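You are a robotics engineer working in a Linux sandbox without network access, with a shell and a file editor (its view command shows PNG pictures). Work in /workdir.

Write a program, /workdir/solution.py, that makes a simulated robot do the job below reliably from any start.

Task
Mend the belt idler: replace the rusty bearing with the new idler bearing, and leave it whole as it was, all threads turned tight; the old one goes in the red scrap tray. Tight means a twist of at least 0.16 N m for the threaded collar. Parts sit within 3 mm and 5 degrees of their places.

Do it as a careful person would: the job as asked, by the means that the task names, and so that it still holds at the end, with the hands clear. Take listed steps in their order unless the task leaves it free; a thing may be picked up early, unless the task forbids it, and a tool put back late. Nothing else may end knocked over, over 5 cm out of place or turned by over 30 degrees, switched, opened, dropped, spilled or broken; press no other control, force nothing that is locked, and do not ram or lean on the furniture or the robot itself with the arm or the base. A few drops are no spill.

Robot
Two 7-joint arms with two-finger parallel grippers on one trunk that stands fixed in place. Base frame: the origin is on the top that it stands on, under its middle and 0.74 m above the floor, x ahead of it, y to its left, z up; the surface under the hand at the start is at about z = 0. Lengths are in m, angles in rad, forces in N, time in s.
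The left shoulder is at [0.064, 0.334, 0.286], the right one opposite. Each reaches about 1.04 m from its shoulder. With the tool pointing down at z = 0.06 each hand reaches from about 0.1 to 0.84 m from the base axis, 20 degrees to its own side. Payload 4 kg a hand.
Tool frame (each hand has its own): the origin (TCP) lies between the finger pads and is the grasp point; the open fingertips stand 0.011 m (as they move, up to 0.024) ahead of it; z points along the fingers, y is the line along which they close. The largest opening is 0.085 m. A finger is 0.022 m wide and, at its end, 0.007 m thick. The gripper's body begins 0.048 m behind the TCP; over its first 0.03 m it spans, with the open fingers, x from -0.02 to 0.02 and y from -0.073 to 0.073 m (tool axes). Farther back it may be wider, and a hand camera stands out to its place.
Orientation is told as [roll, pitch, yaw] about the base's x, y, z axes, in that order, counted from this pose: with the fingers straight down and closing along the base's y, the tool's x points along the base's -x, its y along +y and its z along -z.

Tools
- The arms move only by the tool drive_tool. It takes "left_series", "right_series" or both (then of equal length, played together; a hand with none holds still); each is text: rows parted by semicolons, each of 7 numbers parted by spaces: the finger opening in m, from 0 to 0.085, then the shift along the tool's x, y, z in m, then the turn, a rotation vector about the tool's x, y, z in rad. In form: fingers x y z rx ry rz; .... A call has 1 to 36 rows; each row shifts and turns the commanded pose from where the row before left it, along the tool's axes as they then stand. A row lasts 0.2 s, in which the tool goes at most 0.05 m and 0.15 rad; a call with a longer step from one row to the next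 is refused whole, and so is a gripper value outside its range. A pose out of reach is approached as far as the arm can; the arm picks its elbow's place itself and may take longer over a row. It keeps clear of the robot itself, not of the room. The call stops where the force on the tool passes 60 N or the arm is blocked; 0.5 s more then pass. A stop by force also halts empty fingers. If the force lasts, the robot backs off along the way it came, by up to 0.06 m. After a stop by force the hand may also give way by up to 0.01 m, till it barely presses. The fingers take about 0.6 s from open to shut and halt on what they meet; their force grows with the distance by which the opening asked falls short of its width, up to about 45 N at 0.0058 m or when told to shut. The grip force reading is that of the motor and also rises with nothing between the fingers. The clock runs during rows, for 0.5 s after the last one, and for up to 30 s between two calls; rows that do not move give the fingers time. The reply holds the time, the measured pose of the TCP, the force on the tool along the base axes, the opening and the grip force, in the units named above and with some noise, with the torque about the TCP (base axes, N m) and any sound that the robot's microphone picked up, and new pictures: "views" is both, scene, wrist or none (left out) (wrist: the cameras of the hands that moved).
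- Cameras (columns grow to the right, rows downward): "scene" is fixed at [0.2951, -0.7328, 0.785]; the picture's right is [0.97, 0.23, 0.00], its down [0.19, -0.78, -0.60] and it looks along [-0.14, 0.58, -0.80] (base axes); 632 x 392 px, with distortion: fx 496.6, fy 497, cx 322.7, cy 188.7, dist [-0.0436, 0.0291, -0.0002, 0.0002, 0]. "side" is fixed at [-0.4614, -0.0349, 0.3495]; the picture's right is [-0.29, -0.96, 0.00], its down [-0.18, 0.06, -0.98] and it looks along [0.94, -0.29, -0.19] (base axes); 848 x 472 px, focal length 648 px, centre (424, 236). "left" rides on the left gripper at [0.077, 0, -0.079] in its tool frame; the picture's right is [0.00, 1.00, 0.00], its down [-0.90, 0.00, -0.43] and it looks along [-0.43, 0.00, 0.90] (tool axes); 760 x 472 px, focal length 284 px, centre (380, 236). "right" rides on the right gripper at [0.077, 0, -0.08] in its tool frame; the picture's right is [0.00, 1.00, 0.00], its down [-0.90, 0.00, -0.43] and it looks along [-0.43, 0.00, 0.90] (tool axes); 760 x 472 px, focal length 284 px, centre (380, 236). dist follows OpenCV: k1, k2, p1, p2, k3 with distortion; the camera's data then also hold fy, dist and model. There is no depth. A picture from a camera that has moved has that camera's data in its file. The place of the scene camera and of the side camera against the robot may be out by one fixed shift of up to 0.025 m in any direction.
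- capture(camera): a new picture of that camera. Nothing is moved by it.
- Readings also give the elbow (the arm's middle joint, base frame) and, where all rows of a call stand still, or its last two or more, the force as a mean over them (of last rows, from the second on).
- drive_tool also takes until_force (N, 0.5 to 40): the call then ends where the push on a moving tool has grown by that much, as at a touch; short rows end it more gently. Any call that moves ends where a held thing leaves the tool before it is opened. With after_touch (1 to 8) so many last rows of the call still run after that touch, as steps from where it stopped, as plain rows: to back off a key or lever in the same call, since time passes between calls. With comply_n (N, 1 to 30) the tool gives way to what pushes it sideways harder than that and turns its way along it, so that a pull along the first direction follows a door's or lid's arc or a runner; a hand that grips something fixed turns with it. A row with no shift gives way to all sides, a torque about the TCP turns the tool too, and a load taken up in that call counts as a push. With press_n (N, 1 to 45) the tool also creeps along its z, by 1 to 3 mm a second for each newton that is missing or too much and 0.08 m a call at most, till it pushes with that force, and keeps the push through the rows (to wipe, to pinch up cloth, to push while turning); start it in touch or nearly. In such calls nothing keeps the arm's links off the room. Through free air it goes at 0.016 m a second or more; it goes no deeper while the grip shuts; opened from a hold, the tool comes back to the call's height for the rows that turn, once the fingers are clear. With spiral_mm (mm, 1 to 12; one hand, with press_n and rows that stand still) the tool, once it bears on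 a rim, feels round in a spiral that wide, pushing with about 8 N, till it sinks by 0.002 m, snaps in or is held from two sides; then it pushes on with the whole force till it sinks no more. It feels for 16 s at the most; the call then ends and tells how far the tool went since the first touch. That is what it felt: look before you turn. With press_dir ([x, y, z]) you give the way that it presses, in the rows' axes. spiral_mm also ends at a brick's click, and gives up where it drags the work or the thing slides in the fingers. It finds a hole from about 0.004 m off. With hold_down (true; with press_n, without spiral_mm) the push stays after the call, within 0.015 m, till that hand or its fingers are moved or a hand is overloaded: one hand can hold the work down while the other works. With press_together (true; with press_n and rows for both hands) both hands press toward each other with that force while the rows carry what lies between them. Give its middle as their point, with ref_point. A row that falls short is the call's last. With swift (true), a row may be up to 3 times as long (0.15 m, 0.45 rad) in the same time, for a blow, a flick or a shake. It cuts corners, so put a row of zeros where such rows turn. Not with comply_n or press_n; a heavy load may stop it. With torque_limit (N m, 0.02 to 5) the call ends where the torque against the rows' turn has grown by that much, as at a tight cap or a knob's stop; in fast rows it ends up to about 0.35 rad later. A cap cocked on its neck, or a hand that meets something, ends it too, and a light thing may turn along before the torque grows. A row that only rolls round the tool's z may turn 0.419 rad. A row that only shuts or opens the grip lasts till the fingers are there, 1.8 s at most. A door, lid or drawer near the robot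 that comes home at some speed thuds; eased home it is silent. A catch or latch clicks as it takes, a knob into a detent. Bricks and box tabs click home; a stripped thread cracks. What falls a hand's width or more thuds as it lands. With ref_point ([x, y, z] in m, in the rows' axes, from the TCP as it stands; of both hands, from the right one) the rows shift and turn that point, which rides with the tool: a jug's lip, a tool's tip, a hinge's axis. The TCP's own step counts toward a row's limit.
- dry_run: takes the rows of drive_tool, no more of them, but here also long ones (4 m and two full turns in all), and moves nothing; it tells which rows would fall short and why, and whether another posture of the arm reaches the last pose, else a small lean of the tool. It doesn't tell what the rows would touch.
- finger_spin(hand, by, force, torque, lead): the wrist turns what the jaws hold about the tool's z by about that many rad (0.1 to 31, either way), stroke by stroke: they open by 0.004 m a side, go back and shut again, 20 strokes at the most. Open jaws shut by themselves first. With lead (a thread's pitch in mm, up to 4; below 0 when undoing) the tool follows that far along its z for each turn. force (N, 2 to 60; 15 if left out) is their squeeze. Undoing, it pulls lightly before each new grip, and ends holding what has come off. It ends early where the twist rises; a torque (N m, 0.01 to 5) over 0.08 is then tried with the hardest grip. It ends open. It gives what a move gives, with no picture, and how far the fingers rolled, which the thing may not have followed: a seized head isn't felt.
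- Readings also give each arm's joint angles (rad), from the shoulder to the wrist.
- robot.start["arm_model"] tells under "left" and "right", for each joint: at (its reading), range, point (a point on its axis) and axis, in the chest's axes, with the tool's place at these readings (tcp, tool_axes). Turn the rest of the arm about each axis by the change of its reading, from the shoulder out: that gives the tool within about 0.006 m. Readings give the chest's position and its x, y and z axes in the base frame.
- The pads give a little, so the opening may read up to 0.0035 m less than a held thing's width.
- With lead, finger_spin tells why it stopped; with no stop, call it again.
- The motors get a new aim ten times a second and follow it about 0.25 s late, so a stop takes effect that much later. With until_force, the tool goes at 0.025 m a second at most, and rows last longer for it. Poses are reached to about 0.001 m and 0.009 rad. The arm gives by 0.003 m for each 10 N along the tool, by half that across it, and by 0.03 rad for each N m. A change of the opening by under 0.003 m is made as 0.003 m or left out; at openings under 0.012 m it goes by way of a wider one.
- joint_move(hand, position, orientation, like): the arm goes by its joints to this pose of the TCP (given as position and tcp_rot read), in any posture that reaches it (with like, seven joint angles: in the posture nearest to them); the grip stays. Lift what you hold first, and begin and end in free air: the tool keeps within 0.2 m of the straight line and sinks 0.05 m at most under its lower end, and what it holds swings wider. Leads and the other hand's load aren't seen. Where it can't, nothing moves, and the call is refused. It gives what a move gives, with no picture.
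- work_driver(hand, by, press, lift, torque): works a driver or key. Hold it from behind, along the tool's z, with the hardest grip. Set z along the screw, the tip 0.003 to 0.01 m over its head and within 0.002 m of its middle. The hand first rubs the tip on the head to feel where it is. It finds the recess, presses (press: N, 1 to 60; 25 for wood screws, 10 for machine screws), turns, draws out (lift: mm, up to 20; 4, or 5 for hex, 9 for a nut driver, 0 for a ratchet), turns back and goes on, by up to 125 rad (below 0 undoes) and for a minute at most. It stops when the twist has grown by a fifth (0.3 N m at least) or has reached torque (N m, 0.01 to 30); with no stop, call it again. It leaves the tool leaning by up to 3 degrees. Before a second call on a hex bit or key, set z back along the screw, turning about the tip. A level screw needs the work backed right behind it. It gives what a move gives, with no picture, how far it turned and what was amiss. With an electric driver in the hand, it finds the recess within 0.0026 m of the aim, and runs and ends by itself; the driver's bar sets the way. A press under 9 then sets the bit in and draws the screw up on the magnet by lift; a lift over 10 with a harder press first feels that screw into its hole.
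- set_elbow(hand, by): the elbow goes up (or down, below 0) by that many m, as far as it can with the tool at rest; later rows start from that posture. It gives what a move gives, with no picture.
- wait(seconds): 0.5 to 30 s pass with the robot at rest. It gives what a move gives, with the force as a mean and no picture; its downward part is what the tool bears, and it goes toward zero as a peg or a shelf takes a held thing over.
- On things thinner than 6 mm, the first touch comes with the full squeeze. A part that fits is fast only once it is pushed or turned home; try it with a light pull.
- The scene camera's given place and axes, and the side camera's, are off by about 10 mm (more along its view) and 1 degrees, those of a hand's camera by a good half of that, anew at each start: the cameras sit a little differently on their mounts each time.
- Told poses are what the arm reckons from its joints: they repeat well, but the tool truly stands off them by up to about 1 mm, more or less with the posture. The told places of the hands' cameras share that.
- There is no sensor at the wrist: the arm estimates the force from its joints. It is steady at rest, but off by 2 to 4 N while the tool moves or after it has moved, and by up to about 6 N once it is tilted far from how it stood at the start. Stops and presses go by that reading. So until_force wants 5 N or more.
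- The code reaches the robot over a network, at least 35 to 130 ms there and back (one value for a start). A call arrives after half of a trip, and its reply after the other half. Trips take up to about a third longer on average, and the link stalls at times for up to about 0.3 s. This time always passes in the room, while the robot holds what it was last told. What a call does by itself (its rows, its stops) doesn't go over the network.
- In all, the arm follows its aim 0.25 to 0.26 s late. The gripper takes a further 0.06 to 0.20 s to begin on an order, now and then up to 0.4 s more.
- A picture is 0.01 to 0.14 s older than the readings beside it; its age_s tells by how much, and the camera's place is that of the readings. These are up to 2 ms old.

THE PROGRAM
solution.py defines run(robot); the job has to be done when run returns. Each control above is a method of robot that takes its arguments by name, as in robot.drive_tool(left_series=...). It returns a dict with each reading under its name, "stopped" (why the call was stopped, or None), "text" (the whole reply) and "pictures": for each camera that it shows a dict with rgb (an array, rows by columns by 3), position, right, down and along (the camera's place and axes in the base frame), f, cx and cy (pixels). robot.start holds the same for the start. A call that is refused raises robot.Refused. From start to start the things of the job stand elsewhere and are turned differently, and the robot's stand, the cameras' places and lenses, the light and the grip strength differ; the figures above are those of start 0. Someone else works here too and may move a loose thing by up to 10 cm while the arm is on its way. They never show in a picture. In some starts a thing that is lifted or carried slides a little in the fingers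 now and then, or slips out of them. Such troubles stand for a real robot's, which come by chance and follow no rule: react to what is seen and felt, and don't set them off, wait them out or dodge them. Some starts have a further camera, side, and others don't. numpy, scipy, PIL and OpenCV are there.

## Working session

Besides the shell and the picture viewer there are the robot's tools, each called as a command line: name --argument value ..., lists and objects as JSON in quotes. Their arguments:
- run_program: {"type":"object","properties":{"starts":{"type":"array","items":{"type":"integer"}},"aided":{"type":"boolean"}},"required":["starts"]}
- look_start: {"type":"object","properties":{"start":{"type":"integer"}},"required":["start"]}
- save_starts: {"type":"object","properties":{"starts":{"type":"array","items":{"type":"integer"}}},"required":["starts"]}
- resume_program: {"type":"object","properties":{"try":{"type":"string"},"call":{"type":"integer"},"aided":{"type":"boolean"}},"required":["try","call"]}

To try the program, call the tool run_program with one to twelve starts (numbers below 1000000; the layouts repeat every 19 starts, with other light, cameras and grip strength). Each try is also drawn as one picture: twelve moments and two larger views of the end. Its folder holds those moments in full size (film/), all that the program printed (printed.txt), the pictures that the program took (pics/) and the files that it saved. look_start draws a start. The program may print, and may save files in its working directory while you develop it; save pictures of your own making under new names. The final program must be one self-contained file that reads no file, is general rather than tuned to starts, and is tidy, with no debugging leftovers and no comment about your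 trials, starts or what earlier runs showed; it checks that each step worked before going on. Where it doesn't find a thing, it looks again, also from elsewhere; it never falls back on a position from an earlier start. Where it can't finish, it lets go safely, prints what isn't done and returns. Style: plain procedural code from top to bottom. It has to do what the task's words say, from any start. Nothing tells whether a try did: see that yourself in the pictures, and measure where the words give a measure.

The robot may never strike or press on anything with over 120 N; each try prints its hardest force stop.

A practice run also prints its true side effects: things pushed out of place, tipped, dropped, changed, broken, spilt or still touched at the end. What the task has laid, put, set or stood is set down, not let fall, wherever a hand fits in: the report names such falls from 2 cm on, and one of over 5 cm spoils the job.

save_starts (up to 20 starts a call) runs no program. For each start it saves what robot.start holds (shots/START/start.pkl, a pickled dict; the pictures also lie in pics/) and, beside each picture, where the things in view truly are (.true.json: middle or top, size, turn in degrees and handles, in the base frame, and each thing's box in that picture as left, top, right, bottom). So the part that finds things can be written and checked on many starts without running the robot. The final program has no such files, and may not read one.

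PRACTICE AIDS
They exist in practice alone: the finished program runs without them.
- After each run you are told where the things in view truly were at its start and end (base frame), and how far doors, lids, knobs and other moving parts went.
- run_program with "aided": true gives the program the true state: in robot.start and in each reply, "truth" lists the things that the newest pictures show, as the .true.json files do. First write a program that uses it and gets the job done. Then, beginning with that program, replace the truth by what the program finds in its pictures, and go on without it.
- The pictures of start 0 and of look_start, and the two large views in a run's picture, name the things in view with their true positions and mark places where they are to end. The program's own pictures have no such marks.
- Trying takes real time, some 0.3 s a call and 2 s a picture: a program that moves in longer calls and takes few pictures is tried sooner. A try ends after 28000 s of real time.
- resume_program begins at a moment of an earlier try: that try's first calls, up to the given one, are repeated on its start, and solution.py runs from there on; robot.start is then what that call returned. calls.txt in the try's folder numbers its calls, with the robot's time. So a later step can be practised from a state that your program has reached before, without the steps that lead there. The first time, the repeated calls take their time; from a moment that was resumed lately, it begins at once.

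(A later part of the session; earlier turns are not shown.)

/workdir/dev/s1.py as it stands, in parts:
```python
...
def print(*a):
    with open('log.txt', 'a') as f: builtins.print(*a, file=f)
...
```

run_program --starts '[10,0,1,2,3,5,6,7,15,16,18,11]' --aided true

```text
start 10: the program ran to its end; ended at 789 s after 507 calls; force stops 0; side effects: none; picture: runs/021_start10/film.png
truly, at the start (base frame, m): idler bearing middle [0.328, 0.054, 0.008], turned 138.0 degrees; idler pulley middle [0.18, 0.06, 0.064], turned -90.0 degrees; idler bearing middle [0.18, 0.06, 0.08], turned -90.0 degrees; threaded collar middle [0.18, 0.06, 0.095], turned -90.0 degrees; grease cap middle [0.18, 0.06, 0.111], turned -90.0 degrees; red scrap tray top [0.316, -0.126, 0.004], turned -86.0 degrees; leaflet middle [0.501, -0.013, 0.133], turned -88.0 degrees; scrap tray middle [0.316, -0.126, 0.014], turned -86.0 degrees
truly, at the end (base frame, m): idler bearing middle [0.18, 0.06, 0.048], turned 39.0 degrees; idler pulley middle [0.18, 0.06, 0.064], turned -4.0 degrees; idler bearing middle [0.18, 0.06, 0.08], turned 55.0 degrees; threaded collar middle [0.18, 0.06, 0.095], turned 154.0 degrees; grease cap middle [0.18, 0.06, 0.111], turned -91.0 degrees; rusty bearing middle [0.319, -0.113, 0.012], turned -12.0 degrees; red scrap tray top [0.316, -0.126, 0.004], turned -86.0 degrees; scrap tray middle [0.316, -0.126, 0.014], turned -86.0 degrees; leaflet middle [0.501, -0.013, 0.133], turned -88.0 degrees

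start 0: the program ran to its end; ended at 662 s after 411 calls; force stops 0; side effects: none; picture: runs/021_start0/film.png
truly, at the start (base frame, m): idler bearing middle [0.354, -0.392, 0.008], turned 55.0 degrees; idler pulley middle [0.226, -0.255, 0.064], turned -45.0 degrees; idler bearing middle [0.226, -0.255, 0.08], turned -45.0 degrees; threaded collar middle [0.226, -0.255, 0.095], turned -45.0 degrees; grease cap middle [0.226, -0.255, 0.111], turned -45.0 degrees; rusty bearing middle [0.226, -0.255, 0.048], turned -45.0 degrees; red scrap tray top [0.301, -0.197, 0.004], turned -62.0 degrees; leaflet middle [0.376, 0.016, 0.133], turned -43.0 degrees; scrap tray middle [0.301, -0.197, 0.014], turned -62.0 degrees
truly, at the end (base frame, m): idler bearing middle [0.226, -0.255, 0.048], turned -153.0 degrees; idler pulley middle [0.227, -0.255, 0.064], turned -41.0 degrees; idler bearing middle [0.226, -0.255, 0.08], turned -95.0 degrees; threaded collar middle [0.226, -0.255, 0.095], turned -111.0 degrees; grease cap middle [0.226, -0.255, 0.111], turned -44.0 degrees; rusty bearing middle [0.301, -0.196, 0.012], turned 46.0 degrees; red scrap tray top [0.301, -0.197, 0.004], turned -62.0 degrees; scrap tray middle [0.301, -0.197, 0.014], turned -62.0 degrees; leaflet middle [0.376, 0.016, 0.133], turned -43.0 degrees

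start 1: the program ran to its end; ended at 655 s after 425 calls; force stops 0; side effects: none; picture: runs/021_start1/film.png
truly, at the start (base frame, m): idler bearing middle [0.27, 0.14, 0.008], turned -85.0 degrees; idler pulley middle [0.18, 0.11, 0.064], turned -90.0 degrees; idler bearing middle [0.18, 0.11, 0.08], turned -90.0 degrees; threaded collar middle [0.18, 0.11, 0.095], turned -90.0 degrees; grease cap middle [0.18, 0.11, 0.111], turned -90.0 degrees; red scrap tray top [0.13, -0.17, 0.004], turned -90.0 degrees; leaflet middle [0.489, 0.124, 0.133], turned -89.0 degrees
truly, at the end (base frame, m): idler bearing middle [0.18, 0.11, 0.048], turned -161.0 degrees; idler pulley middle [0.18, 0.11, 0.064], turned -94.0 degrees; idler bearing middle [0.18, 0.11, 0.08], turned -16.0 degrees; threaded collar middle [0.18, 0.11, 0.095], turned -160.0 degrees; grease cap middle [0.18, 0.11, 0.111], turned -90.0 degrees; rusty bearing middle [0.129, -0.175, 0.012], turned 27.0 degrees; red scrap tray top [0.13, -0.17, 0.004], turned -90.0 degrees; leaflet middle [0.489, 0.124, 0.133], turned -89.0 degrees; scrap tray middle [0.13, -0.17, 0.014], turned -90.0 degrees

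start 2: the program ran to its end; ended at 630 s after 394 calls; force stops 0; side effects: none; picture: runs/021_start2/film.png
truly, at the start (base frame, m): idler bearing middle [0.185, 0.092, 0.008], turned -72.0 degrees; idler pulley middle [0.18, 0.16, 0.064], turned -90.0 degrees; idler bearing middle [0.18, 0.16, 0.08], turned -90.0 degrees; threaded collar middle [0.18, 0.16, 0.095], turned -90.0 degrees; grease cap middle [0.18, 0.16, 0.111], turned -90.0 degrees; red scrap tray top [0.163, -0.078, 0.004], turned 110.0 degrees; leaflet middle [0.462, 0.213, 0.133], turned -81.0 degrees; scrap tray middle [0.163, -0.078, 0.014], turned 110.0 degrees
truly, at the end (base frame, m): idler bearing middle [0.18, 0.16, 0.048], turned -55.0 degrees; idler pulley middle [0.18, 0.16, 0.064], turned -92.0 degrees; idler bearing middle [0.18, 0.16, 0.08], turned -54.0 degrees; threaded collar middle [0.18, 0.16, 0.095], turned -161.0 degrees; grease cap middle [0.18, 0.16, 0.111], turned -90.0 degrees; rusty bearing middle [0.163, -0.077, 0.012], turned -125.0 degrees; red scrap tray top [0.163, -0.078, 0.004], turned 110.0 degrees; leaflet middle [0.462, 0.213, 0.133], turned -81.0 degrees; scrap tray middle [0.163, -0.078, 0.014], turned 110.0 degrees

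start 3: the program ran to its end; ended at 672 s after 401 calls; force stops 0; side effects: none; picture: runs/021_start3/film.png
truly, at the start (base frame, m): idler bearing middle [0.108, 0.06, 0.008], turned 18.0 degrees; idler pulley middle [0.18, 0.16, 0.064], turned -90.0 degrees; idler bearing middle [0.18, 0.16, 0.08], turned -90.0 degrees; threaded collar middle [0.18, 0.16, 0.095], turned -90.0 degrees; grease cap middle [0.18, 0.16, 0.111], turned -90.0 degrees; red scrap tray top [0.13, -0.12, 0.004], turned -90.0 degrees; leaflet middle [0.509, 0.075, 0.133], turned -92.0 degrees; scrap tray middle [0.13, -0.12, 0.014], turned -90.0 degrees
truly, at the end (base frame, m): idler bearing middle [0.18, 0.16, 0.048], turned 22.0 degrees; idler pulley middle [0.18, 0.16, 0.064], turned -93.0 degrees; idler bearing middle [0.18, 0.16, 0.08], turned -60.0 degrees; threaded collar middle [0.18, 0.16, 0.095], turned -164.0 degrees; grease cap middle [0.18, 0.16, 0.111], turned -89.0 degrees; rusty bearing middle [0.134, -0.121, 0.012], turned 18.0 degrees; red scrap tray top [0.13, -0.12, 0.004], turned -90.0 degrees; leaflet middle [0.509, 0.075, 0.133], turned -92.0 degrees; scrap tray middle [0.13, -0.12, 0.014], turned -90.0 degrees

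start 5: the program ran to its end; ended at 400 s after 302 calls; force stops 0; side effects: none; picture: runs/021_start5/film.png
truly, at the start (base frame, m): idler bearing middle [0.188, -0.327, 0.008], turned 77.0 degrees; idler pulley middle [0.226, -0.255, 0.064], turned -45.0 degrees; idler bearing middle [0.226, -0.255, 0.08], turned -45.0 degrees; threaded collar middle [0.226, -0.255, 0.095], turned -45.0 degrees; grease cap middle [0.226, -0.255, 0.111], turned -45.0 degrees; rusty bearing middle [0.226, -0.255, 0.048], turned -45.0 degrees; red scrap tray top [0.389, -0.488, 0.004], turned -45.0 degrees; leaflet middle [0.349, -0.082, 0.133], turned -32.0 degrees; scrap tray middle [0.389, -0.488, 0.014], turned -45.0 degrees
truly, at the end (base frame, m): idler bearing middle [0.188, -0.327, 0.008], turned 77.0 degrees; bearing spacer middle [0.26, -0.193, 0.008], turned -124.0 degrees; idler pulley middle [0.364, -0.264, 0.016], turned -68.0 degrees; idler bearing middle [0.364, -0.264, 0.032], turned -67.0 degrees; threaded collar middle [0.304, -0.228, 0.007], turned -154.0 degrees; grease cap middle [0.307, -0.288, 0.008], turned -25.0 degrees; rusty bearing middle [0.047, -0.212, 0.008], turned -173.0 degrees; red scrap tray top [0.389, -0.488, 0.004], turned -45.0 degrees; leaflet middle [0.349, -0.082, 0.133], turned -32.0 degrees
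Stopped, as the right hand cannot get a good look at the rusty bearing. Not done: scrap the rusty bearing, build up the idler.

start 6: the program ran to its end; ended at 624 s after 394 calls; force stops 0; side effects: none; picture: runs/021_start6/film.png
truly, at the start (base frame, m): idler bearing middle [0.116, -0.11, 0.008], turned -86.0 degrees; idler pulley middle [0.18, -0.04, 0.064], turned -90.0 degrees; idler bearing middle [0.18, -0.04, 0.08], turned -90.0 degrees; threaded collar middle [0.18, -0.04, 0.095], turned -90.0 degrees; grease cap middle [0.18, -0.04, 0.111], turned -90.0 degrees; red scrap tray top [0.298, -0.088, 0.004], turned 134.0 degrees; leaflet middle [0.504, -0.014, 0.133], turned -91.0 degrees; scrap tray middle [0.298, -0.088, 0.014], turned 134.0 degrees
truly, at the end (base frame, m): idler bearing middle [0.18, -0.04, 0.048], turned -63.0 degrees; idler pulley middle [0.179, -0.04, 0.064], turned -89.0 degrees; idler bearing middle [0.18, -0.04, 0.08], turned -54.0 degrees; threaded collar middle [0.18, -0.04, 0.095], turned -153.0 degrees; grease cap middle [0.18, -0.04, 0.111], turned -90.0 degrees; rusty bearing middle [0.296, -0.089, 0.012], turned -137.0 degrees; red scrap tray top [0.298, -0.088, 0.004], turned 134.0 degrees; scrap tray middle [0.298, -0.088, 0.014], turned 134.0 degrees; leaflet middle [0.504, -0.014, 0.133], turned -91.0 degrees

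start 7: the program ran to its end; ended at 691 s after 423 calls; force stops 0; side effects: none; picture: runs/021_start7/film.png
truly, at the start (base frame, m): idler bearing middle [0.467, -0.32, 0.008], turned -111.0 degrees; idler pulley middle [0.226, -0.255, 0.064], turned -45.0 degrees; idler bearing middle [0.226, -0.255, 0.08], turned -45.0 degrees; threaded collar middle [0.226, -0.255, 0.095], turned -45.0 degrees; grease cap middle [0.226, -0.255, 0.111], turned -45.0 degrees; red scrap tray top [0.287, -0.392, 0.004], turned 138.0 degrees; leaflet middle [0.385, -0.029, 0.133], turned -34.0 degrees; scrap tray middle [0.287, -0.392, 0.014], turned 138.0 degrees
truly, at the end (base frame, m): idler bearing middle [0.226, -0.255, 0.048], turned -131.0 degrees; idler pulley middle [0.226, -0.254, 0.064], turned -41.0 degrees; idler bearing middle [0.226, -0.255, 0.08], turned -56.0 degrees; threaded collar middle [0.226, -0.255, 0.095], turned -107.0 degrees; grease cap middle [0.226, -0.255, 0.111], turned -44.0 degrees; rusty bearing middle [0.286, -0.39, 0.012], turned 105.0 degrees; red scrap tray top [0.287, -0.392, 0.004], turned 138.0 degrees; scrap tray middle [0.287, -0.392, 0.014], turned 138.0 degrees; leaflet middle [0.385, -0.029, 0.133], turned -34.0 degrees

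start 15: the program ran to its end; ended at 650 s after 417 calls; force stops 0; side effects: none; picture: runs/021_start15/film.png
truly, at the start (base frame, m): idler bearing middle [0.195, -0.196, 0.008], turned -148.0 degrees; idler pulley middle [0.156, -0.184, 0.064], turned -45.0 degrees; idler bearing middle [0.156, -0.184, 0.08], turned -45.0 degrees; threaded collar middle [0.156, -0.184, 0.095], turned -45.0 degrees; grease cap middle [0.156, -0.184, 0.111], turned -45.0 degrees; rusty bearing middle [0.156, -0.184, 0.048], turned -45.0 degrees; red scrap tray top [0.318, -0.417, 0.004], turned -45.0 degrees; scrap tray middle [0.318, -0.417, 0.014], turned -45.0 degrees; leaflet middle [0.366, -0.04, 0.133], turned -25.0 degrees
truly, at the end (base frame, m): idler bearing middle [0.156, -0.184, 0.048], turned -87.0 degrees; idler pulley middle [0.156, -0.184, 0.064], turned -32.0 degrees; idler bearing middle [0.156, -0.184, 0.08], turned -19.0 degrees; threaded collar middle [0.156, -0.184, 0.095], turned -112.0 degrees; grease cap middle [0.156, -0.184, 0.111], turned -44.0 degrees; rusty bearing middle [0.324, -0.422, 0.012], turned 170.0 degrees; red scrap tray top [0.318, -0.417, 0.004], turned -45.0 degrees; leaflet middle [0.366, -0.04, 0.133], turned -25.0 degrees; scrap tray middle [0.318, -0.417, 0.014], turned -45.0 degrees

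start 16: the program ran to its end; ended at 587 s after 364 calls; force stops 0; side effects: none; picture: runs/021_start16/film.png
truly, at the start (base frame, m): idler bearing middle [0.074, 0.045, 0.008], turned -7.0 degrees; idler pulley middle [0.18, 0.06, 0.064], turned -90.0 degrees; idler bearing middle [0.18, 0.06, 0.08], turned -90.0 degrees; threaded collar middle [0.18, 0.06, 0.095], turned -90.0 degrees; grease cap middle [0.18, 0.06, 0.111], turned -90.0 degrees; red scrap tray top [0.246, -0.095, 0.004], turned 100.0 degrees; leaflet middle [0.496, 0.149, 0.133], turned -86.0 degrees; scrap tray middle [0.246, -0.095, 0.014], turned 100.0 degrees
truly, at the end (base frame, m): idler bearing middle [0.074, 0.045, 0.008], turned -7.0 degrees; bearing spacer middle [0.133, -0.017, 0.008], turned 143.0 degrees; idler pulley middle [0.305, 0.137, 0.016], turned -3.0 degrees; idler bearing middle [0.305, 0.137, 0.032], turned 18.0 degrees; threaded collar middle [0.08, 0.124, 0.007], turned -149.0 degrees; grease cap middle [0.268, 0.06, 0.008], turned -128.0 degrees; rusty bearing middle [0.246, -0.093, 0.012], turned -127.0 degrees; red scrap tray top [0.246, -0.095, 0.004], turned 100.0 degrees; scrap tray middle [0.246, -0.095, 0.014], turned 100.0 degrees; leaflet middle [0.496, 0.149, 0.133], turned -86.0 degrees
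Stopped, as the new bearing cannot be picked up. Not done: build up the idler.

start 18: the program ran to its end; ended at 645 s after 398 calls; force stops 0; side effects: none; picture: runs/021_start18/film.png
truly, at the start (base frame, m): idler bearing middle [0.12, -0.051, 0.008], turned 42.0 degrees; idler pulley middle [0.07, -0.11, 0.064], turned 90.0 degrees; idler bearing middle [0.07, -0.11, 0.08], turned 90.0 degrees; threaded collar middle [0.07, -0.11, 0.095], turned 90.0 degrees; grease cap middle [0.07, -0.11, 0.111], turned 90.0 degrees; red scrap tray top [0.12, 0.17, 0.004], turned 90.0 degrees
truly, at the end (base frame, m): idler bearing middle [0.07, -0.11, 0.048], turned 35.0 degrees; idler pulley middle [0.07, -0.11, 0.064], turned 90.0 degrees; idler bearing middle [0.07, -0.11, 0.08], turned 106.0 degrees; threaded collar middle [0.07, -0.11, 0.095], turned 15.0 degrees; grease cap middle [0.07, -0.11, 0.112], turned 90.0 degrees; rusty bearing middle [0.123, 0.172, 0.012], turned -11.0 degrees; red scrap tray top [0.12, 0.17, 0.004], turned 90.0 degrees; leaflet middle [-0.192, -0.21, 0.133], turned 80.0 degrees; scrap tray middle [0.12, 0.17, 0.014], turned 90.0 degrees

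start 11: the program ran to its end; ended at 700 s after 430 calls; force stops 0; side effects: none; picture: runs/021_start11/film.png
truly, at the start (base frame, m): idler bearing middle [0.306, -0.261, 0.008], turned 138.0 degrees; idler pulley middle [0.226, -0.255, 0.064], turned -45.0 degrees; idler bearing middle [0.226, -0.255, 0.08], turned -45.0 degrees; threaded collar middle [0.226, -0.255, 0.095], turned -45.0 degrees; grease cap middle [0.226, -0.255, 0.111], turned -45.0 degrees; red scrap tray top [0.365, -0.424, 0.004], turned 24.0 degrees; leaflet middle [0.397, -0.033, 0.133], turned -55.0 degrees; scrap tray middle [0.365, -0.424, 0.014], turned 24.0 degrees
truly, at the end (base frame, m): idler bearing middle [0.227, -0.255, 0.048], turned -165.0 degrees; idler pulley middle [0.227, -0.254, 0.064], turned -40.0 degrees; idler bearing middle [0.226, -0.255, 0.08], turned -6.0 degrees; threaded collar middle [0.226, -0.255, 0.095], turned -28.0 degrees; grease cap middle [0.226, -0.255, 0.111], turned -42.0 degrees; rusty bearing middle [0.38, -0.415, 0.012], turned 56.0 degrees; red scrap tray top [0.365, -0.424, 0.004], turned 24.0 degrees; leaflet middle [0.397, -0.033, 0.133], turned -55.0 degrees; scrap tray middle [0.365, -0.424, 0.014], turned 24.0 degrees
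```

```bash
cd /workdir && cat > dev/ov.py <<'EOF'
import sys,re,glob,os
# overview of runs: only the steps in which something out of the ordinary happened (-a: all)
args=[a for a in sys.argv[1:] if a!='-a']; ALL='-a' in sys.argv
runs=[os.path.basename(p) for a in args for p in sorted(glob.glob('/workdir/runs/%s*'%a))]
PLAIN=r'^(CALIBRATE:\w+|REMOVE:\w+ p=\S+( "pop")? put|SCRAP:( app\(\w \S+\))+ put|MOUNT:\w+( app\(\w \S+\))? p=\S+( T=\S+ p=\S+| press "snap" p=\S+)?)$'
for run in runs:
    L=open('/workdir/runs/%s/log.txt'%run).read().split('\n')
    steps=[[0,[]]];t=n=0;dry=0;end='';T=[]
    for l in L:
        s=l.strip(); out=steps[-1][1]
        m=re.match(r'#(\d+) [lr] t(\d+)',s)
        if m: n,t=m.groups()
        if ' dry:' in s: dry+=1; continue
        w=s.split()
        if s.startswith('> '):
            if w[1] in('remove','mount','scrap','search','calibrate','turn_over'):
                if l[0]=='>': steps.append([n,[]]); out=steps[-1][1]
                out.append(w[1].upper()+':'+' '.join(w[2:3]))
            if w[1]=='hover' and len(w)==7: out.append('app(%s %s)'%(w[2][0],w[6][:4]))
        elif s.startswith('< '):
            if dry and w[1] in('put','hover','over_shaft','make_way','search','calibrate','survey'): out.append('dry*%d'%dry); dry=0
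            if w[1]=='probe': out.append('p='+(w[2] if w[2]=='None' else '%.1f'%(1000*float(w[2]))))
            if w[1]=='put': out.append('put' if w[2]=='True' else 'put-')
            if w[1]=='tighten': out.append('T='+w[2]); T.append(w[2])
            if w[1]=='pick' and w[2]=='False': out.append('MISS')
        elif m:
            if 'left the tool' in s: out.append('SLIP#'+n)
            elif 'passed its limit' in s: out.append('FORCE#'+n)
            elif 'spiral' in s: out.append('SPIRAL#'+n)
            elif 'press_n' in s: out.append('press')
            elif 'block' in s or 'short' in s: out.append('BLOCK#'+n)
            h=re.findall(r'heard: ([^\']*)',s)
            if h: out.append('"%s"'%','.join(h))
        elif s.startswith(('Trace','File')) or 'Error' in s: end+='\n  '+s[:100]
    print(run,'t%s'%t,'T',*T,end)
    for n,o in steps:
        o=' '.join(o)
        if o and (ALL or not re.match(PLAIN,o)): print('   #%s %s'%(n,o[:420]))
EOF
python3 dev/ov.py 021
```

```text
021_start0 t662 T 0.3000 
   #212 MOUNT:new app(l 0.35) put app(l 0.00) p=40.1
021_start1 t654 T 0.1100 0.4600 
   #288 MOUNT:collar app(r 0.00) p=94.2 T=0.1100 p=88.3 p=88.3 T=0.4600 p=88.3
021_start10 t789 T 0.1700 0.1400 0.3200 
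   #173 REMOVE:rusty p=40.1 put- put
   #215 MOUNT:new app(r 0.00) p=44.4 press p=40.1
   #297 MOUNT:collar app(r 0.00) p=94.6 T=0.1700 p=92.9 REMOVE:collar p=93.3 put app(r 0.00) p=94.3 T=0.1400 p=88.5 p=88.6 T=0.3200 p=88.3
   #477 MOUNT:cap app(r 0.00) "snap" p=102.9 press p=102.8
021_start11 t700 T 0.3900 
   #68 REMOVE:collar p=87.9 SLIP#118 p=93.6 put
   #186 REMOVE:rusty p=39.4 put- put- put- put- put- put- put
   #302 MOUNT:collar app(l 0.00) SLIP#312 p=None SEARCH:collar app(l 0.00) p=93.9 T=0.3900 p=87.8
021_start15 t650 T 0.2600 
   #211 MOUNT:new app(l 0.35) put app(l 0.00) dry*7 p=39.6
021_start16 t587 T 
   #70 REMOVE:collar p=88.1 put- put
   #217 MOUNT:new app(r 0.35) SEARCH:new app(r 0.35) SEARCH:new app(r 0.35) SEARCH:new app(r 0.35) SEARCH:new app(r 0.35) SEARCH:new app(r 0.35) SEARCH:new app(r 0.35) SEARCH:new app(r 0.35) SEARCH:new app(r 0.35) SEARCH:new app(r 0.35) SEARCH:new app(r 0.35) SEARCH:new app(r 0.35) SEARCH:new app(r 0.35) SEARCH:new app(r 0.35) SEARCH:new app(r 0.35) SEARCH:new app(r 0.35) SEARCH:new app(r 0.35) SEARCH:new app(r 0.35) SEARCH:
021_start18 t645 T 0.2700 
   #71 REMOVE:collar p=88.8 put- put
   #150 REMOVE:spacer p=55.9 put- put
   #368 MOUNT:cap app(l 0.00) "snap" p=104.1 press p=104.1
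021_start2 t630 T 0.2800 
021_start3 t672 T 0.4200 
021_start5 t400 T 
   #171 REMOVE:rusty p=40.2 put- put- put- put- put- put- put- dry*17 put
   #213 SCRAP: BLOCK#215 dry*2 CALIBRATE:right
021_start6 t624 T 0.4000 
   #71 REMOVE:collar p=88.5 put- put
   #150 REMOVE:spacer p=55.8 put- put
   #172 REMOVE:rusty p=39.9 put- put
021_start7 t691 T 0.2500 
   #212 MOUNT:new app(l 0.20) dry*6 app(l 0.20) put- put app(l 0.00) SPIRAL#253 p=38.9
```

```bash
cd /workdir; wc -l src/*.py; cat src/a_head.py src/b_vision.py
```

```text
   54 src/a_head.py
  253 src/b_vision.py
  188 src/c_motion.py
  234 src/d_find.py
  216 src/e_shaft.py
  945 total
"""Mend the belt idler: strip the shaft, scrap the rusty bearing, and build it up with the new one.

A pose is [x, y, z, yaw, lean] of the TCP; lean tips the tool about the line on which the fingers close.
"""
from collections import deque, namedtuple
from types import SimpleNamespace

import cv2
import numpy as np
from scipy import ndimage, optimize
from scipy.spatial.transform import Rotation

# seat: height of the underside on the shaft. face: inner and outer radius of the coloured ring that is searched
# for, and its height. edges: outlines as (radius, lower z, upper z, side on which the channel is higher).
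Thing = namedtuple('Thing', 'name radius height seat colour face channel edges')
SEAL = ((0.0145, 0.016, 0.016, 1), (0.0100, 0.016, 0.016, -1))
CAP = Thing('grease cap', 0.0085, 0.015, 0.103, 'red', (0, 0.0085, 0.007), (1, -1, 0), ((0.0085, 0, 0.0138, 1),))
COLLAR = Thing('threaded collar', 0.015, 0.014, 0.088, 'black', (0, 0.015, 0.007), (0, -1, 0), ((0.015, 0, 0.014, 1),))
UPPER = Thing('upper bearing', 0.0175, 0.016, 0.072, 'blue', (0.0105, 0.014, 0.016), (-1, 0, 1), SEAL)
PULLEY = Thing('pulley', 0.029, 0.032, 0.048, 'grey', (0.020, 0.029, 0.032), (1, -1, 0), ((0.029, 0, 0.032, 1),))
SPACER = Thing('spacer', 0.0105, 0.016, 0.056, 'gold', (0.0075, 0.0105, 0.016), (1, 0, 0),
               ((0.0105, 0.016, 0.016, 1), (0.0075, 0.016, 0.016, -1)))
RUSTY = Thing('rusty bearing', 0.0175, 0.016, 0.040, 'brown', (0, 0.0175, 0.008), (1, -1, 0), ((0.0175, 0, 0.016, 1),))
NEW = UPPER._replace(name='new bearing', seat=0.040)
TRAY = Thing('scrap tray', 0.050, 0.028, None, 'red', (0, 0.050, 0.022), None, ())
TRAY_EXTRA = 0.015      # its half length less its half width
TRAY_FLOOR = 0.004
SHAFT = ((0.021, 0.037), (0.0072, 0.087), (0.0045, 0.112))      # radius and top of its steps

SIDE = {'left': 1, 'right': -1}
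SHOULDER = {hand: np.array([0.064, 0.334 * side, 0.286]) for hand, side in SIDE.items()}
DOWN = np.diag([-1.0, 1.0, -1.0])
TIP = 0.0245            # fingertips ahead of the TCP
GRIP = 0.0262           # TCP above the underside of a gripped part
HOVER = 0.040           # from the last look to the grip
CARRY = 0.155           # TCP height at which a held part clears the shaft
LEAD = 0.0015           # of the collar's thread
STROKE = 3.2
TIGHT = 0.16
LEANS = (0.0, 0.2, -0.2, 0.35, -0.35, 0.5)
TRIES = 6

CELL = 0.004
GRID = np.stack(np.meshgrid(np.arange(-0.3, 0.76, CELL), np.arange(-0.8, 0.8, CELL), indexing='ij'), -1)
LEVELS = np.array([0.004, 0.012, 0.02, 0.03, 0.04, 0.05, 0.07, 0.09, 0.12, 0.15, 0.18, 0.21, 0.24, 0.27])
MARGINS = (0.004, 0.008, 0.016, 0.028)

job = SimpleNamespace()


class Stuck(Exception):
    """The job cannot go on."""


# ---------------------------------------------------------------- pictures

def make_view(camera, picture):
    """A picture with its camera's data and its colour classes."""
    rgb = cv2.GaussianBlur(picture['rgb'].astype(np.float32), (0, 0), 0.7)
    r, g, b = rgb.transpose(2, 0, 1)
    warm, cool, light = (r - g) / (r + g + 8), (b - g) / (b + g + 8), rgb.max(2)
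    green = (warm < -0.15) & (cool < 0.04) & (cool > -0.25)
    bench_light = np.median(light[green]) if green.any() else 80
    black = (light < 0.5 * bench_light) & (abs(warm) < 0.15)
    colours = {'green': green, 'black': black, 'red': warm > 0.36,
               'floor': (warm > 0.08) & (warm < 0.36) & (cool > -0.07),
               'brown': (warm > 0.08) & (warm < 0.38) & (cool < -0.06),
               'gold': (warm > -0.02) & (warm < 0.2) & (cool < -0.14),
               'blue': (cool > 0.08) & (b > 1.25 * r),
               'grey': (abs(warm) < 0.1) & (abs(cool) < 0.1) & ~black}
    return SimpleNamespace(camera=camera, rgb=rgb, colours=colours, lens=picture,
                           place=np.array(picture['position']),
                           frame=np.array([picture['right'], picture['down'], picture['along']]).T)


def mounted(view, mount=None):
    """The camera's place and axes, corrected by the shift and turn found for its mount."""
    mount = job.mount.get(view.camera, np.zeros(6)) if mount is None else mount
    return view.place + view.frame @ mount[:3], view.frame @ Rotation.from_rotvec(mount[3:]).as_matrix()


def project(view, points, mount=None):
    """Column, row and depth of points given in the base frame."""
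    place, frame = mounted(view, mount)
    local = (points - place) @ frame
    depth = np.maximum(local[..., 2], 1e-3)
    x, y = local[..., 0] / depth, local[..., 1] / depth
    k1, k2 = view.lens.get('dist', (0, 0))[:2]
    rr = np.minimum(x * x + y * y, 3)
    scale = 1 + k1 * rr + k2 * rr * rr
    lens = view.lens
    return lens['cx'] + lens['f'] * x * scale, lens['cy'] + lens.get('fy', lens['f']) * y * scale, depth


def sample(view, image, points):
    """The image's values at points in the base frame; 0 outside the picture."""
    u, v, _ = project(view, points)
    return ndimage.map_coordinates(image.astype(np.float32), [v - 0.5, u - 0.5], order=1)


def at_height(xy, z):
    return np.concatenate([xy, np.broadcast_to(z, np.shape(xy)[:-1])[..., None]], -1)


def spread(offsets, turn=None):
    """Distance from a thing's middle, measured so that its outline lies at its radius."""
    if turn is None:
        return np.linalg.norm(offsets, axis=-1)
    along, across = offsets @ [np.cos(turn), np.sin(turn)], offsets @ [-np.sin(turn), np.cos(turn)]
    return np.maximum(abs(along) - TRAY_EXTRA, abs(across))


def in_tray(xy):
    at = job.at.get(TRAY)
    return at is not None and spread(xy - at[:2], at[2]) < TRAY.radius


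def square(half, step):
    ticks = np.arange(-round(half / step), round(half / step) + 1) * step
    return np.stack(np.meshgrid(ticks, ticks, indexing='ij'), -1)


def blobs(view, thing, centre, span, base=0.0):
    """Places near centre where the thing's colour has its shape: [(score, xy, turn, bench around it)]."""
    inner, outer, rise = thing.face
    step = 0.003 if thing is TRAY else max(0.001, span / 300)
    plane = square(span + outer + 0.02, step) + centre
    points = at_height(plane, base + rise)
    own, green = (sample(view, view.colours[c], points) for c in (thing.colour, 'green'))
    ground = green + (thing is not TRAY) * in_tray(plane)
    stencil = square(outer + 0.035, step)

    def mean(image, where):
        return cv2.filter2D(image, -1, where.astype(np.float32) / where.sum(), borderType=cv2.BORDER_CONSTANT)

    turns = np.arange(0, np.pi, np.pi / 18) if thing is TRAY else [None]
    scores = []
    for turn in turns:
        r = spread(stencil, turn)
        rim = (r > outer + 0.002) & (r < outer + 0.009)
        scores.append(mean(own - green, (r >= inner) & (r <= outer)) - mean(own, rim))
    score, best = np.max(scores, 0), np.argmax(scores, 0)
    peak = (score == ndimage.maximum_filter(score, int(2 * outer / step))) & (score > 0.3)
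    found = []
    for cell in sorted(zip(*np.nonzero(peak & (spread(plane - centre) <= span))), key=lambda c: -score[c])[:8]:
        turn = turns[best[cell]]
        r = spread(plane - plane[cell], turn) - thing.radius
        found.append((score[cell], plane[cell], turn, ground[(r > 0.004) & (r < 0.016)].mean()))
    return found


def fit_edges(view, thing, xy, base=0.0):
    """Fit the thing's outlines to the picture: its middle, and the share of the outlines that is seen."""
    channel = view.rgb @ np.float32(thing.channel)
    eye = mounted(view)[0]
    pixel = np.linalg.norm(eye - [*xy, base]) / view.lens['f']
    angle = np.linspace(0, 2 * np.pi, 48, endpoint=False)
    normal = np.tile(np.stack([np.cos(angle), np.sin(angle)], 1), (len(thing.edges), 1))
    radius, low, high, side = np.repeat(thing.edges, len(angle), 0).T
    design = np.column_stack([normal, side])
    for reach in (0.004, 0.0025, 0.0015):
        out = np.linspace(-1, 1, 41) * max(reach, 2.5 * pixel)
        z = base + np.where(normal @ (eye[:2] - xy) > radius, low, high)
        points = at_height(xy + normal[:, None] * (radius[:, None] + out)[..., None], z[:, None])
        slope = -side[:, None] * ndimage.gaussian_filter1d(sample(view, channel, points),
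                                                          0.6 * pixel / (out[1] - out[0]), order=1, mode='nearest')
        strength = slope.max(1) * pixel / (out[1] - out[0])
        crest = np.maximum(slope - 0.7 * slope.max(1, keepdims=True), 0) + 1e-9
        offset = crest @ out / crest.sum(1)
        clear = (strength > 2) & (strength > 0.25 * np.median(strength))
        if clear.sum() < 12:
            return xy, 0.0
        shift = optimize.least_squares(lambda s: np.append((design @ s - offset)[clear], s[2]), np.zeros(3),
                                       loss='cauchy', f_scale=0.5 * pixel).x
        xy = xy + shift[:2]
    on_line = abs(design @ shift - offset) < max(0.0006, 0.8 * pixel)
    return xy, np.mean(clear & on_line) * (abs(shift[2]) < max(0.0012, pixel))


def locate(view, thing, centre, span, base=0.0):
    """Where the picture shows the thing standing at the height base, nearest to centre; else None."""
    found = []
    for score, xy, turn, bench in blobs(view, thing, centre, span, base):
        if thing is TRAY:
            if score > 0.6 and bench > 0.25:
                found.append(np.append(xy, turn))
        elif base > 0 or bench > 0.4:
            xy, share = fit_edges(view, thing, xy, base)
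            twin = {NEW: UPPER, UPPER: NEW}.get(thing)
            if share > 0.68 and not (twin in job.at and spread(xy - job.at[twin]) < 0.025):
                found.append((xy, share))
    if thing is TRAY:
        return found[0] if found else None
    return min(found, key=lambda f: spread(f[0] - centre) - 0.2 * f[1])[0] if found else None


def is_bare(view, thing, at):
    """Whether the picture shows the bench where the thing should be."""
    points = at_height(at[:2] + square(0.7 * thing.radius, thing.radius / 6), 0.7 * thing.height)
    return sample(view, view.colours['green'], points).mean() > (0.15 if thing is TRAY else 0.5)


def find_cap(views):
    """The place of the idler's cap on which most pictures agree."""
    seen = []
    for view in views:
        for score, xy, _, _ in blobs(view, CAP, np.array([0.25, 0.0]), 0.55, CAP.seat):
            around = square(0.08, 0.01)
            bench = sample(view, view.colours['green'], at_height(xy + around, CAP.seat)).mean()
            if score > 0.55 and bench > 0.2 and fit_edges(view, CAP, xy, CAP.seat)[1] > 0.88:
                seen.append((xy, bench * (1.0 if view.camera in SIDE else 0.5)))
    votes = [weight + sum(w for other, w in seen if spread(other - xy) < 0.05) for xy, weight in seen]
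    return seen[int(np.argmax(votes))][0] if seen else None


def solve_mount(sightings, xy, z):
    """The error of a camera's mount and the place of a mark, from the mark's pixel in several views."""
    def misses(x):
        pixels = [project(view, np.append(x[6:], z), x[:6])[:2] for view, _ in sightings]
        return (np.array(pixels) - [pixel for _, pixel in sightings]).ravel()

    doubt = np.array([0.007] * 3 + [0.009] * 3)
    x = optimize.least_squares(lambda x: np.append(misses(x) / 0.4, x[:6] / doubt), np.append(np.zeros(6), xy),
                               x_scale=0.01).x
    return x[:6], x[6:], abs(misses(x)).max()


# ---------------------------------------------------------------- the map of the bench

def carve(view):
    """Whatever lies in front of bare bench or floor in a picture is free room."""
    slack = 0.002 if view.camera in job.mount else 0.02 if view.camera in SIDE else 0.05
    floor = cv2.morphologyEx(view.colours['floor'].astype(np.uint8), cv2.MORPH_OPEN, np.ones((25, 25))) > 0
    for mask, unknown, target in ((view.colours['green'] | floor, ~job.free, job.free),
                                  (view.colours['green'], ~job.bench, job.bench)):
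        room = cv2.distanceTransform(cv2.medianBlur(mask.astype(np.uint8), 3), cv2.DIST_L2, 3)
        level, i, j = np.nonzero(unknown)
        points = at_height(GRID[i, j], LEVELS[level])
        depth = project(view, points)[2]
        target[level, i, j] = sample(view, room - 1, points) * depth / view.lens['f'] > slack


def heights(without=None):
    """Height of what stands on each cell of the bench; unseen room counts as taken."""
    solid = ~job.free
    first_high = np.searchsorted(LEVELS, 0.05)
    solid[first_high:] = np.logical_and.accumulate(solid[first_high:])
    top = (solid * np.append(LEVELS[1:], 0.28)[:, None, None]).max(0)

    def level(where, height):
        top[where] = np.minimum(top[where], height)

    def build(where, height):
        top[where] = np.maximum(top[where], height)

    from_axis, from_mast = spread(GRID - job.axis), spread(GRID)
    from_arms = np.minimum(*(spread(GRID - shoulder[:2]) for shoulder in SHOULDER.values()))
    level((from_axis < 0.08) | (from_mast < 0.13) | (from_arms < 0.11), 0.037)
    for thing, at in job.at.items():
        outside = spread(GRID - at[:2], *at[2:]) - thing.radius
        level(outside < 0.025, thing.height)
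        level(outside < 0.008, 0)
    for thing, at in job.at.items():
        outside = spread(GRID - at[:2], *at[2:]) - thing.radius
        if thing is TRAY:
            build(abs(outside + 0.002) < 0.003, thing.height)
        elif thing is not without:
            build(outside < 0.001, thing.height + 0.008 * (thing is PULLEY))
    if without is not SHAFT:
        for radius, height in [*SHAFT, *((part.radius, part.seat + part.height) for part in job.on_shaft)]:
            build(from_axis < radius + 0.001, height)
    build((from_mast < 0.05) | ((abs(GRID[..., 0] + 0.02) < 0.095) & (abs(GRID[..., 1]) < 0.03)), 0.105)
    build(from_arms < 0.048, 0.28)
    return top


def widened(top, margin):
    n = 2 * round(margin / CELL) + 1
    return cv2.dilate(np.where(top > 0, top, -1).astype(np.float32), cv2.getStructuringElement(cv2.MORPH_ELLIPSE, (n, n)))


def lookup(chart, xy):
    cell = np.clip(np.round((xy - GRID[0, 0]) / CELL).astype(int), 0, np.array(chart.shape) - 1)
    return chart[cell[..., 0], cell[..., 1]]


def hand_points(opening, load=None):
    """Points on the lower faces of the gripper and its load, in the tool frame."""
    jaw = opening / 2
    boxes = [(-0.011, 0.011, jaw, jaw + 0.007, TIP), (-0.011, 0.011, jaw, jaw + 0.012, 0.010),
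             (-0.011, 0.011, jaw, jaw + 0.021, -0.005), (-0.019, 0.019, jaw, jaw + 0.031, -0.017),
             (-0.02, 0.02, 0, 0.073, -0.047), (-0.055, 0.10, 0, 0.022, -0.068), (-0.038, 0.038, 0, 0.04, -0.082),
             (-0.045, 0.09, 0, 0.045, -0.115), (-0.045, 0.045, 0, 0.045, -0.17), (-0.045, 0.045, 0, 0.045, -0.23)]
    if load:
        boxes.append((-load.radius, load.radius, 0, 0.7 * load.radius, GRIP))
    points = [(x, side * y, z) for x0, x1, y0, y1, z in boxes for side in (1, -1)
              for x in np.linspace(x0, x1, int((x1 - x0) / 0.008) + 2)
              for y in np.linspace(y0, y1, int((y1 - y0) / 0.008) + 2)]
    return np.array(points)


def lift_needed(chart, points, pose):
    """How far the hand must rise from this pose to clear the chart's heights."""
    placed = pose[:3] + points @ axes(*pose[3:]).T
    return np.max(lookup(chart, placed[:, :2]) - placed[:, 2])
```

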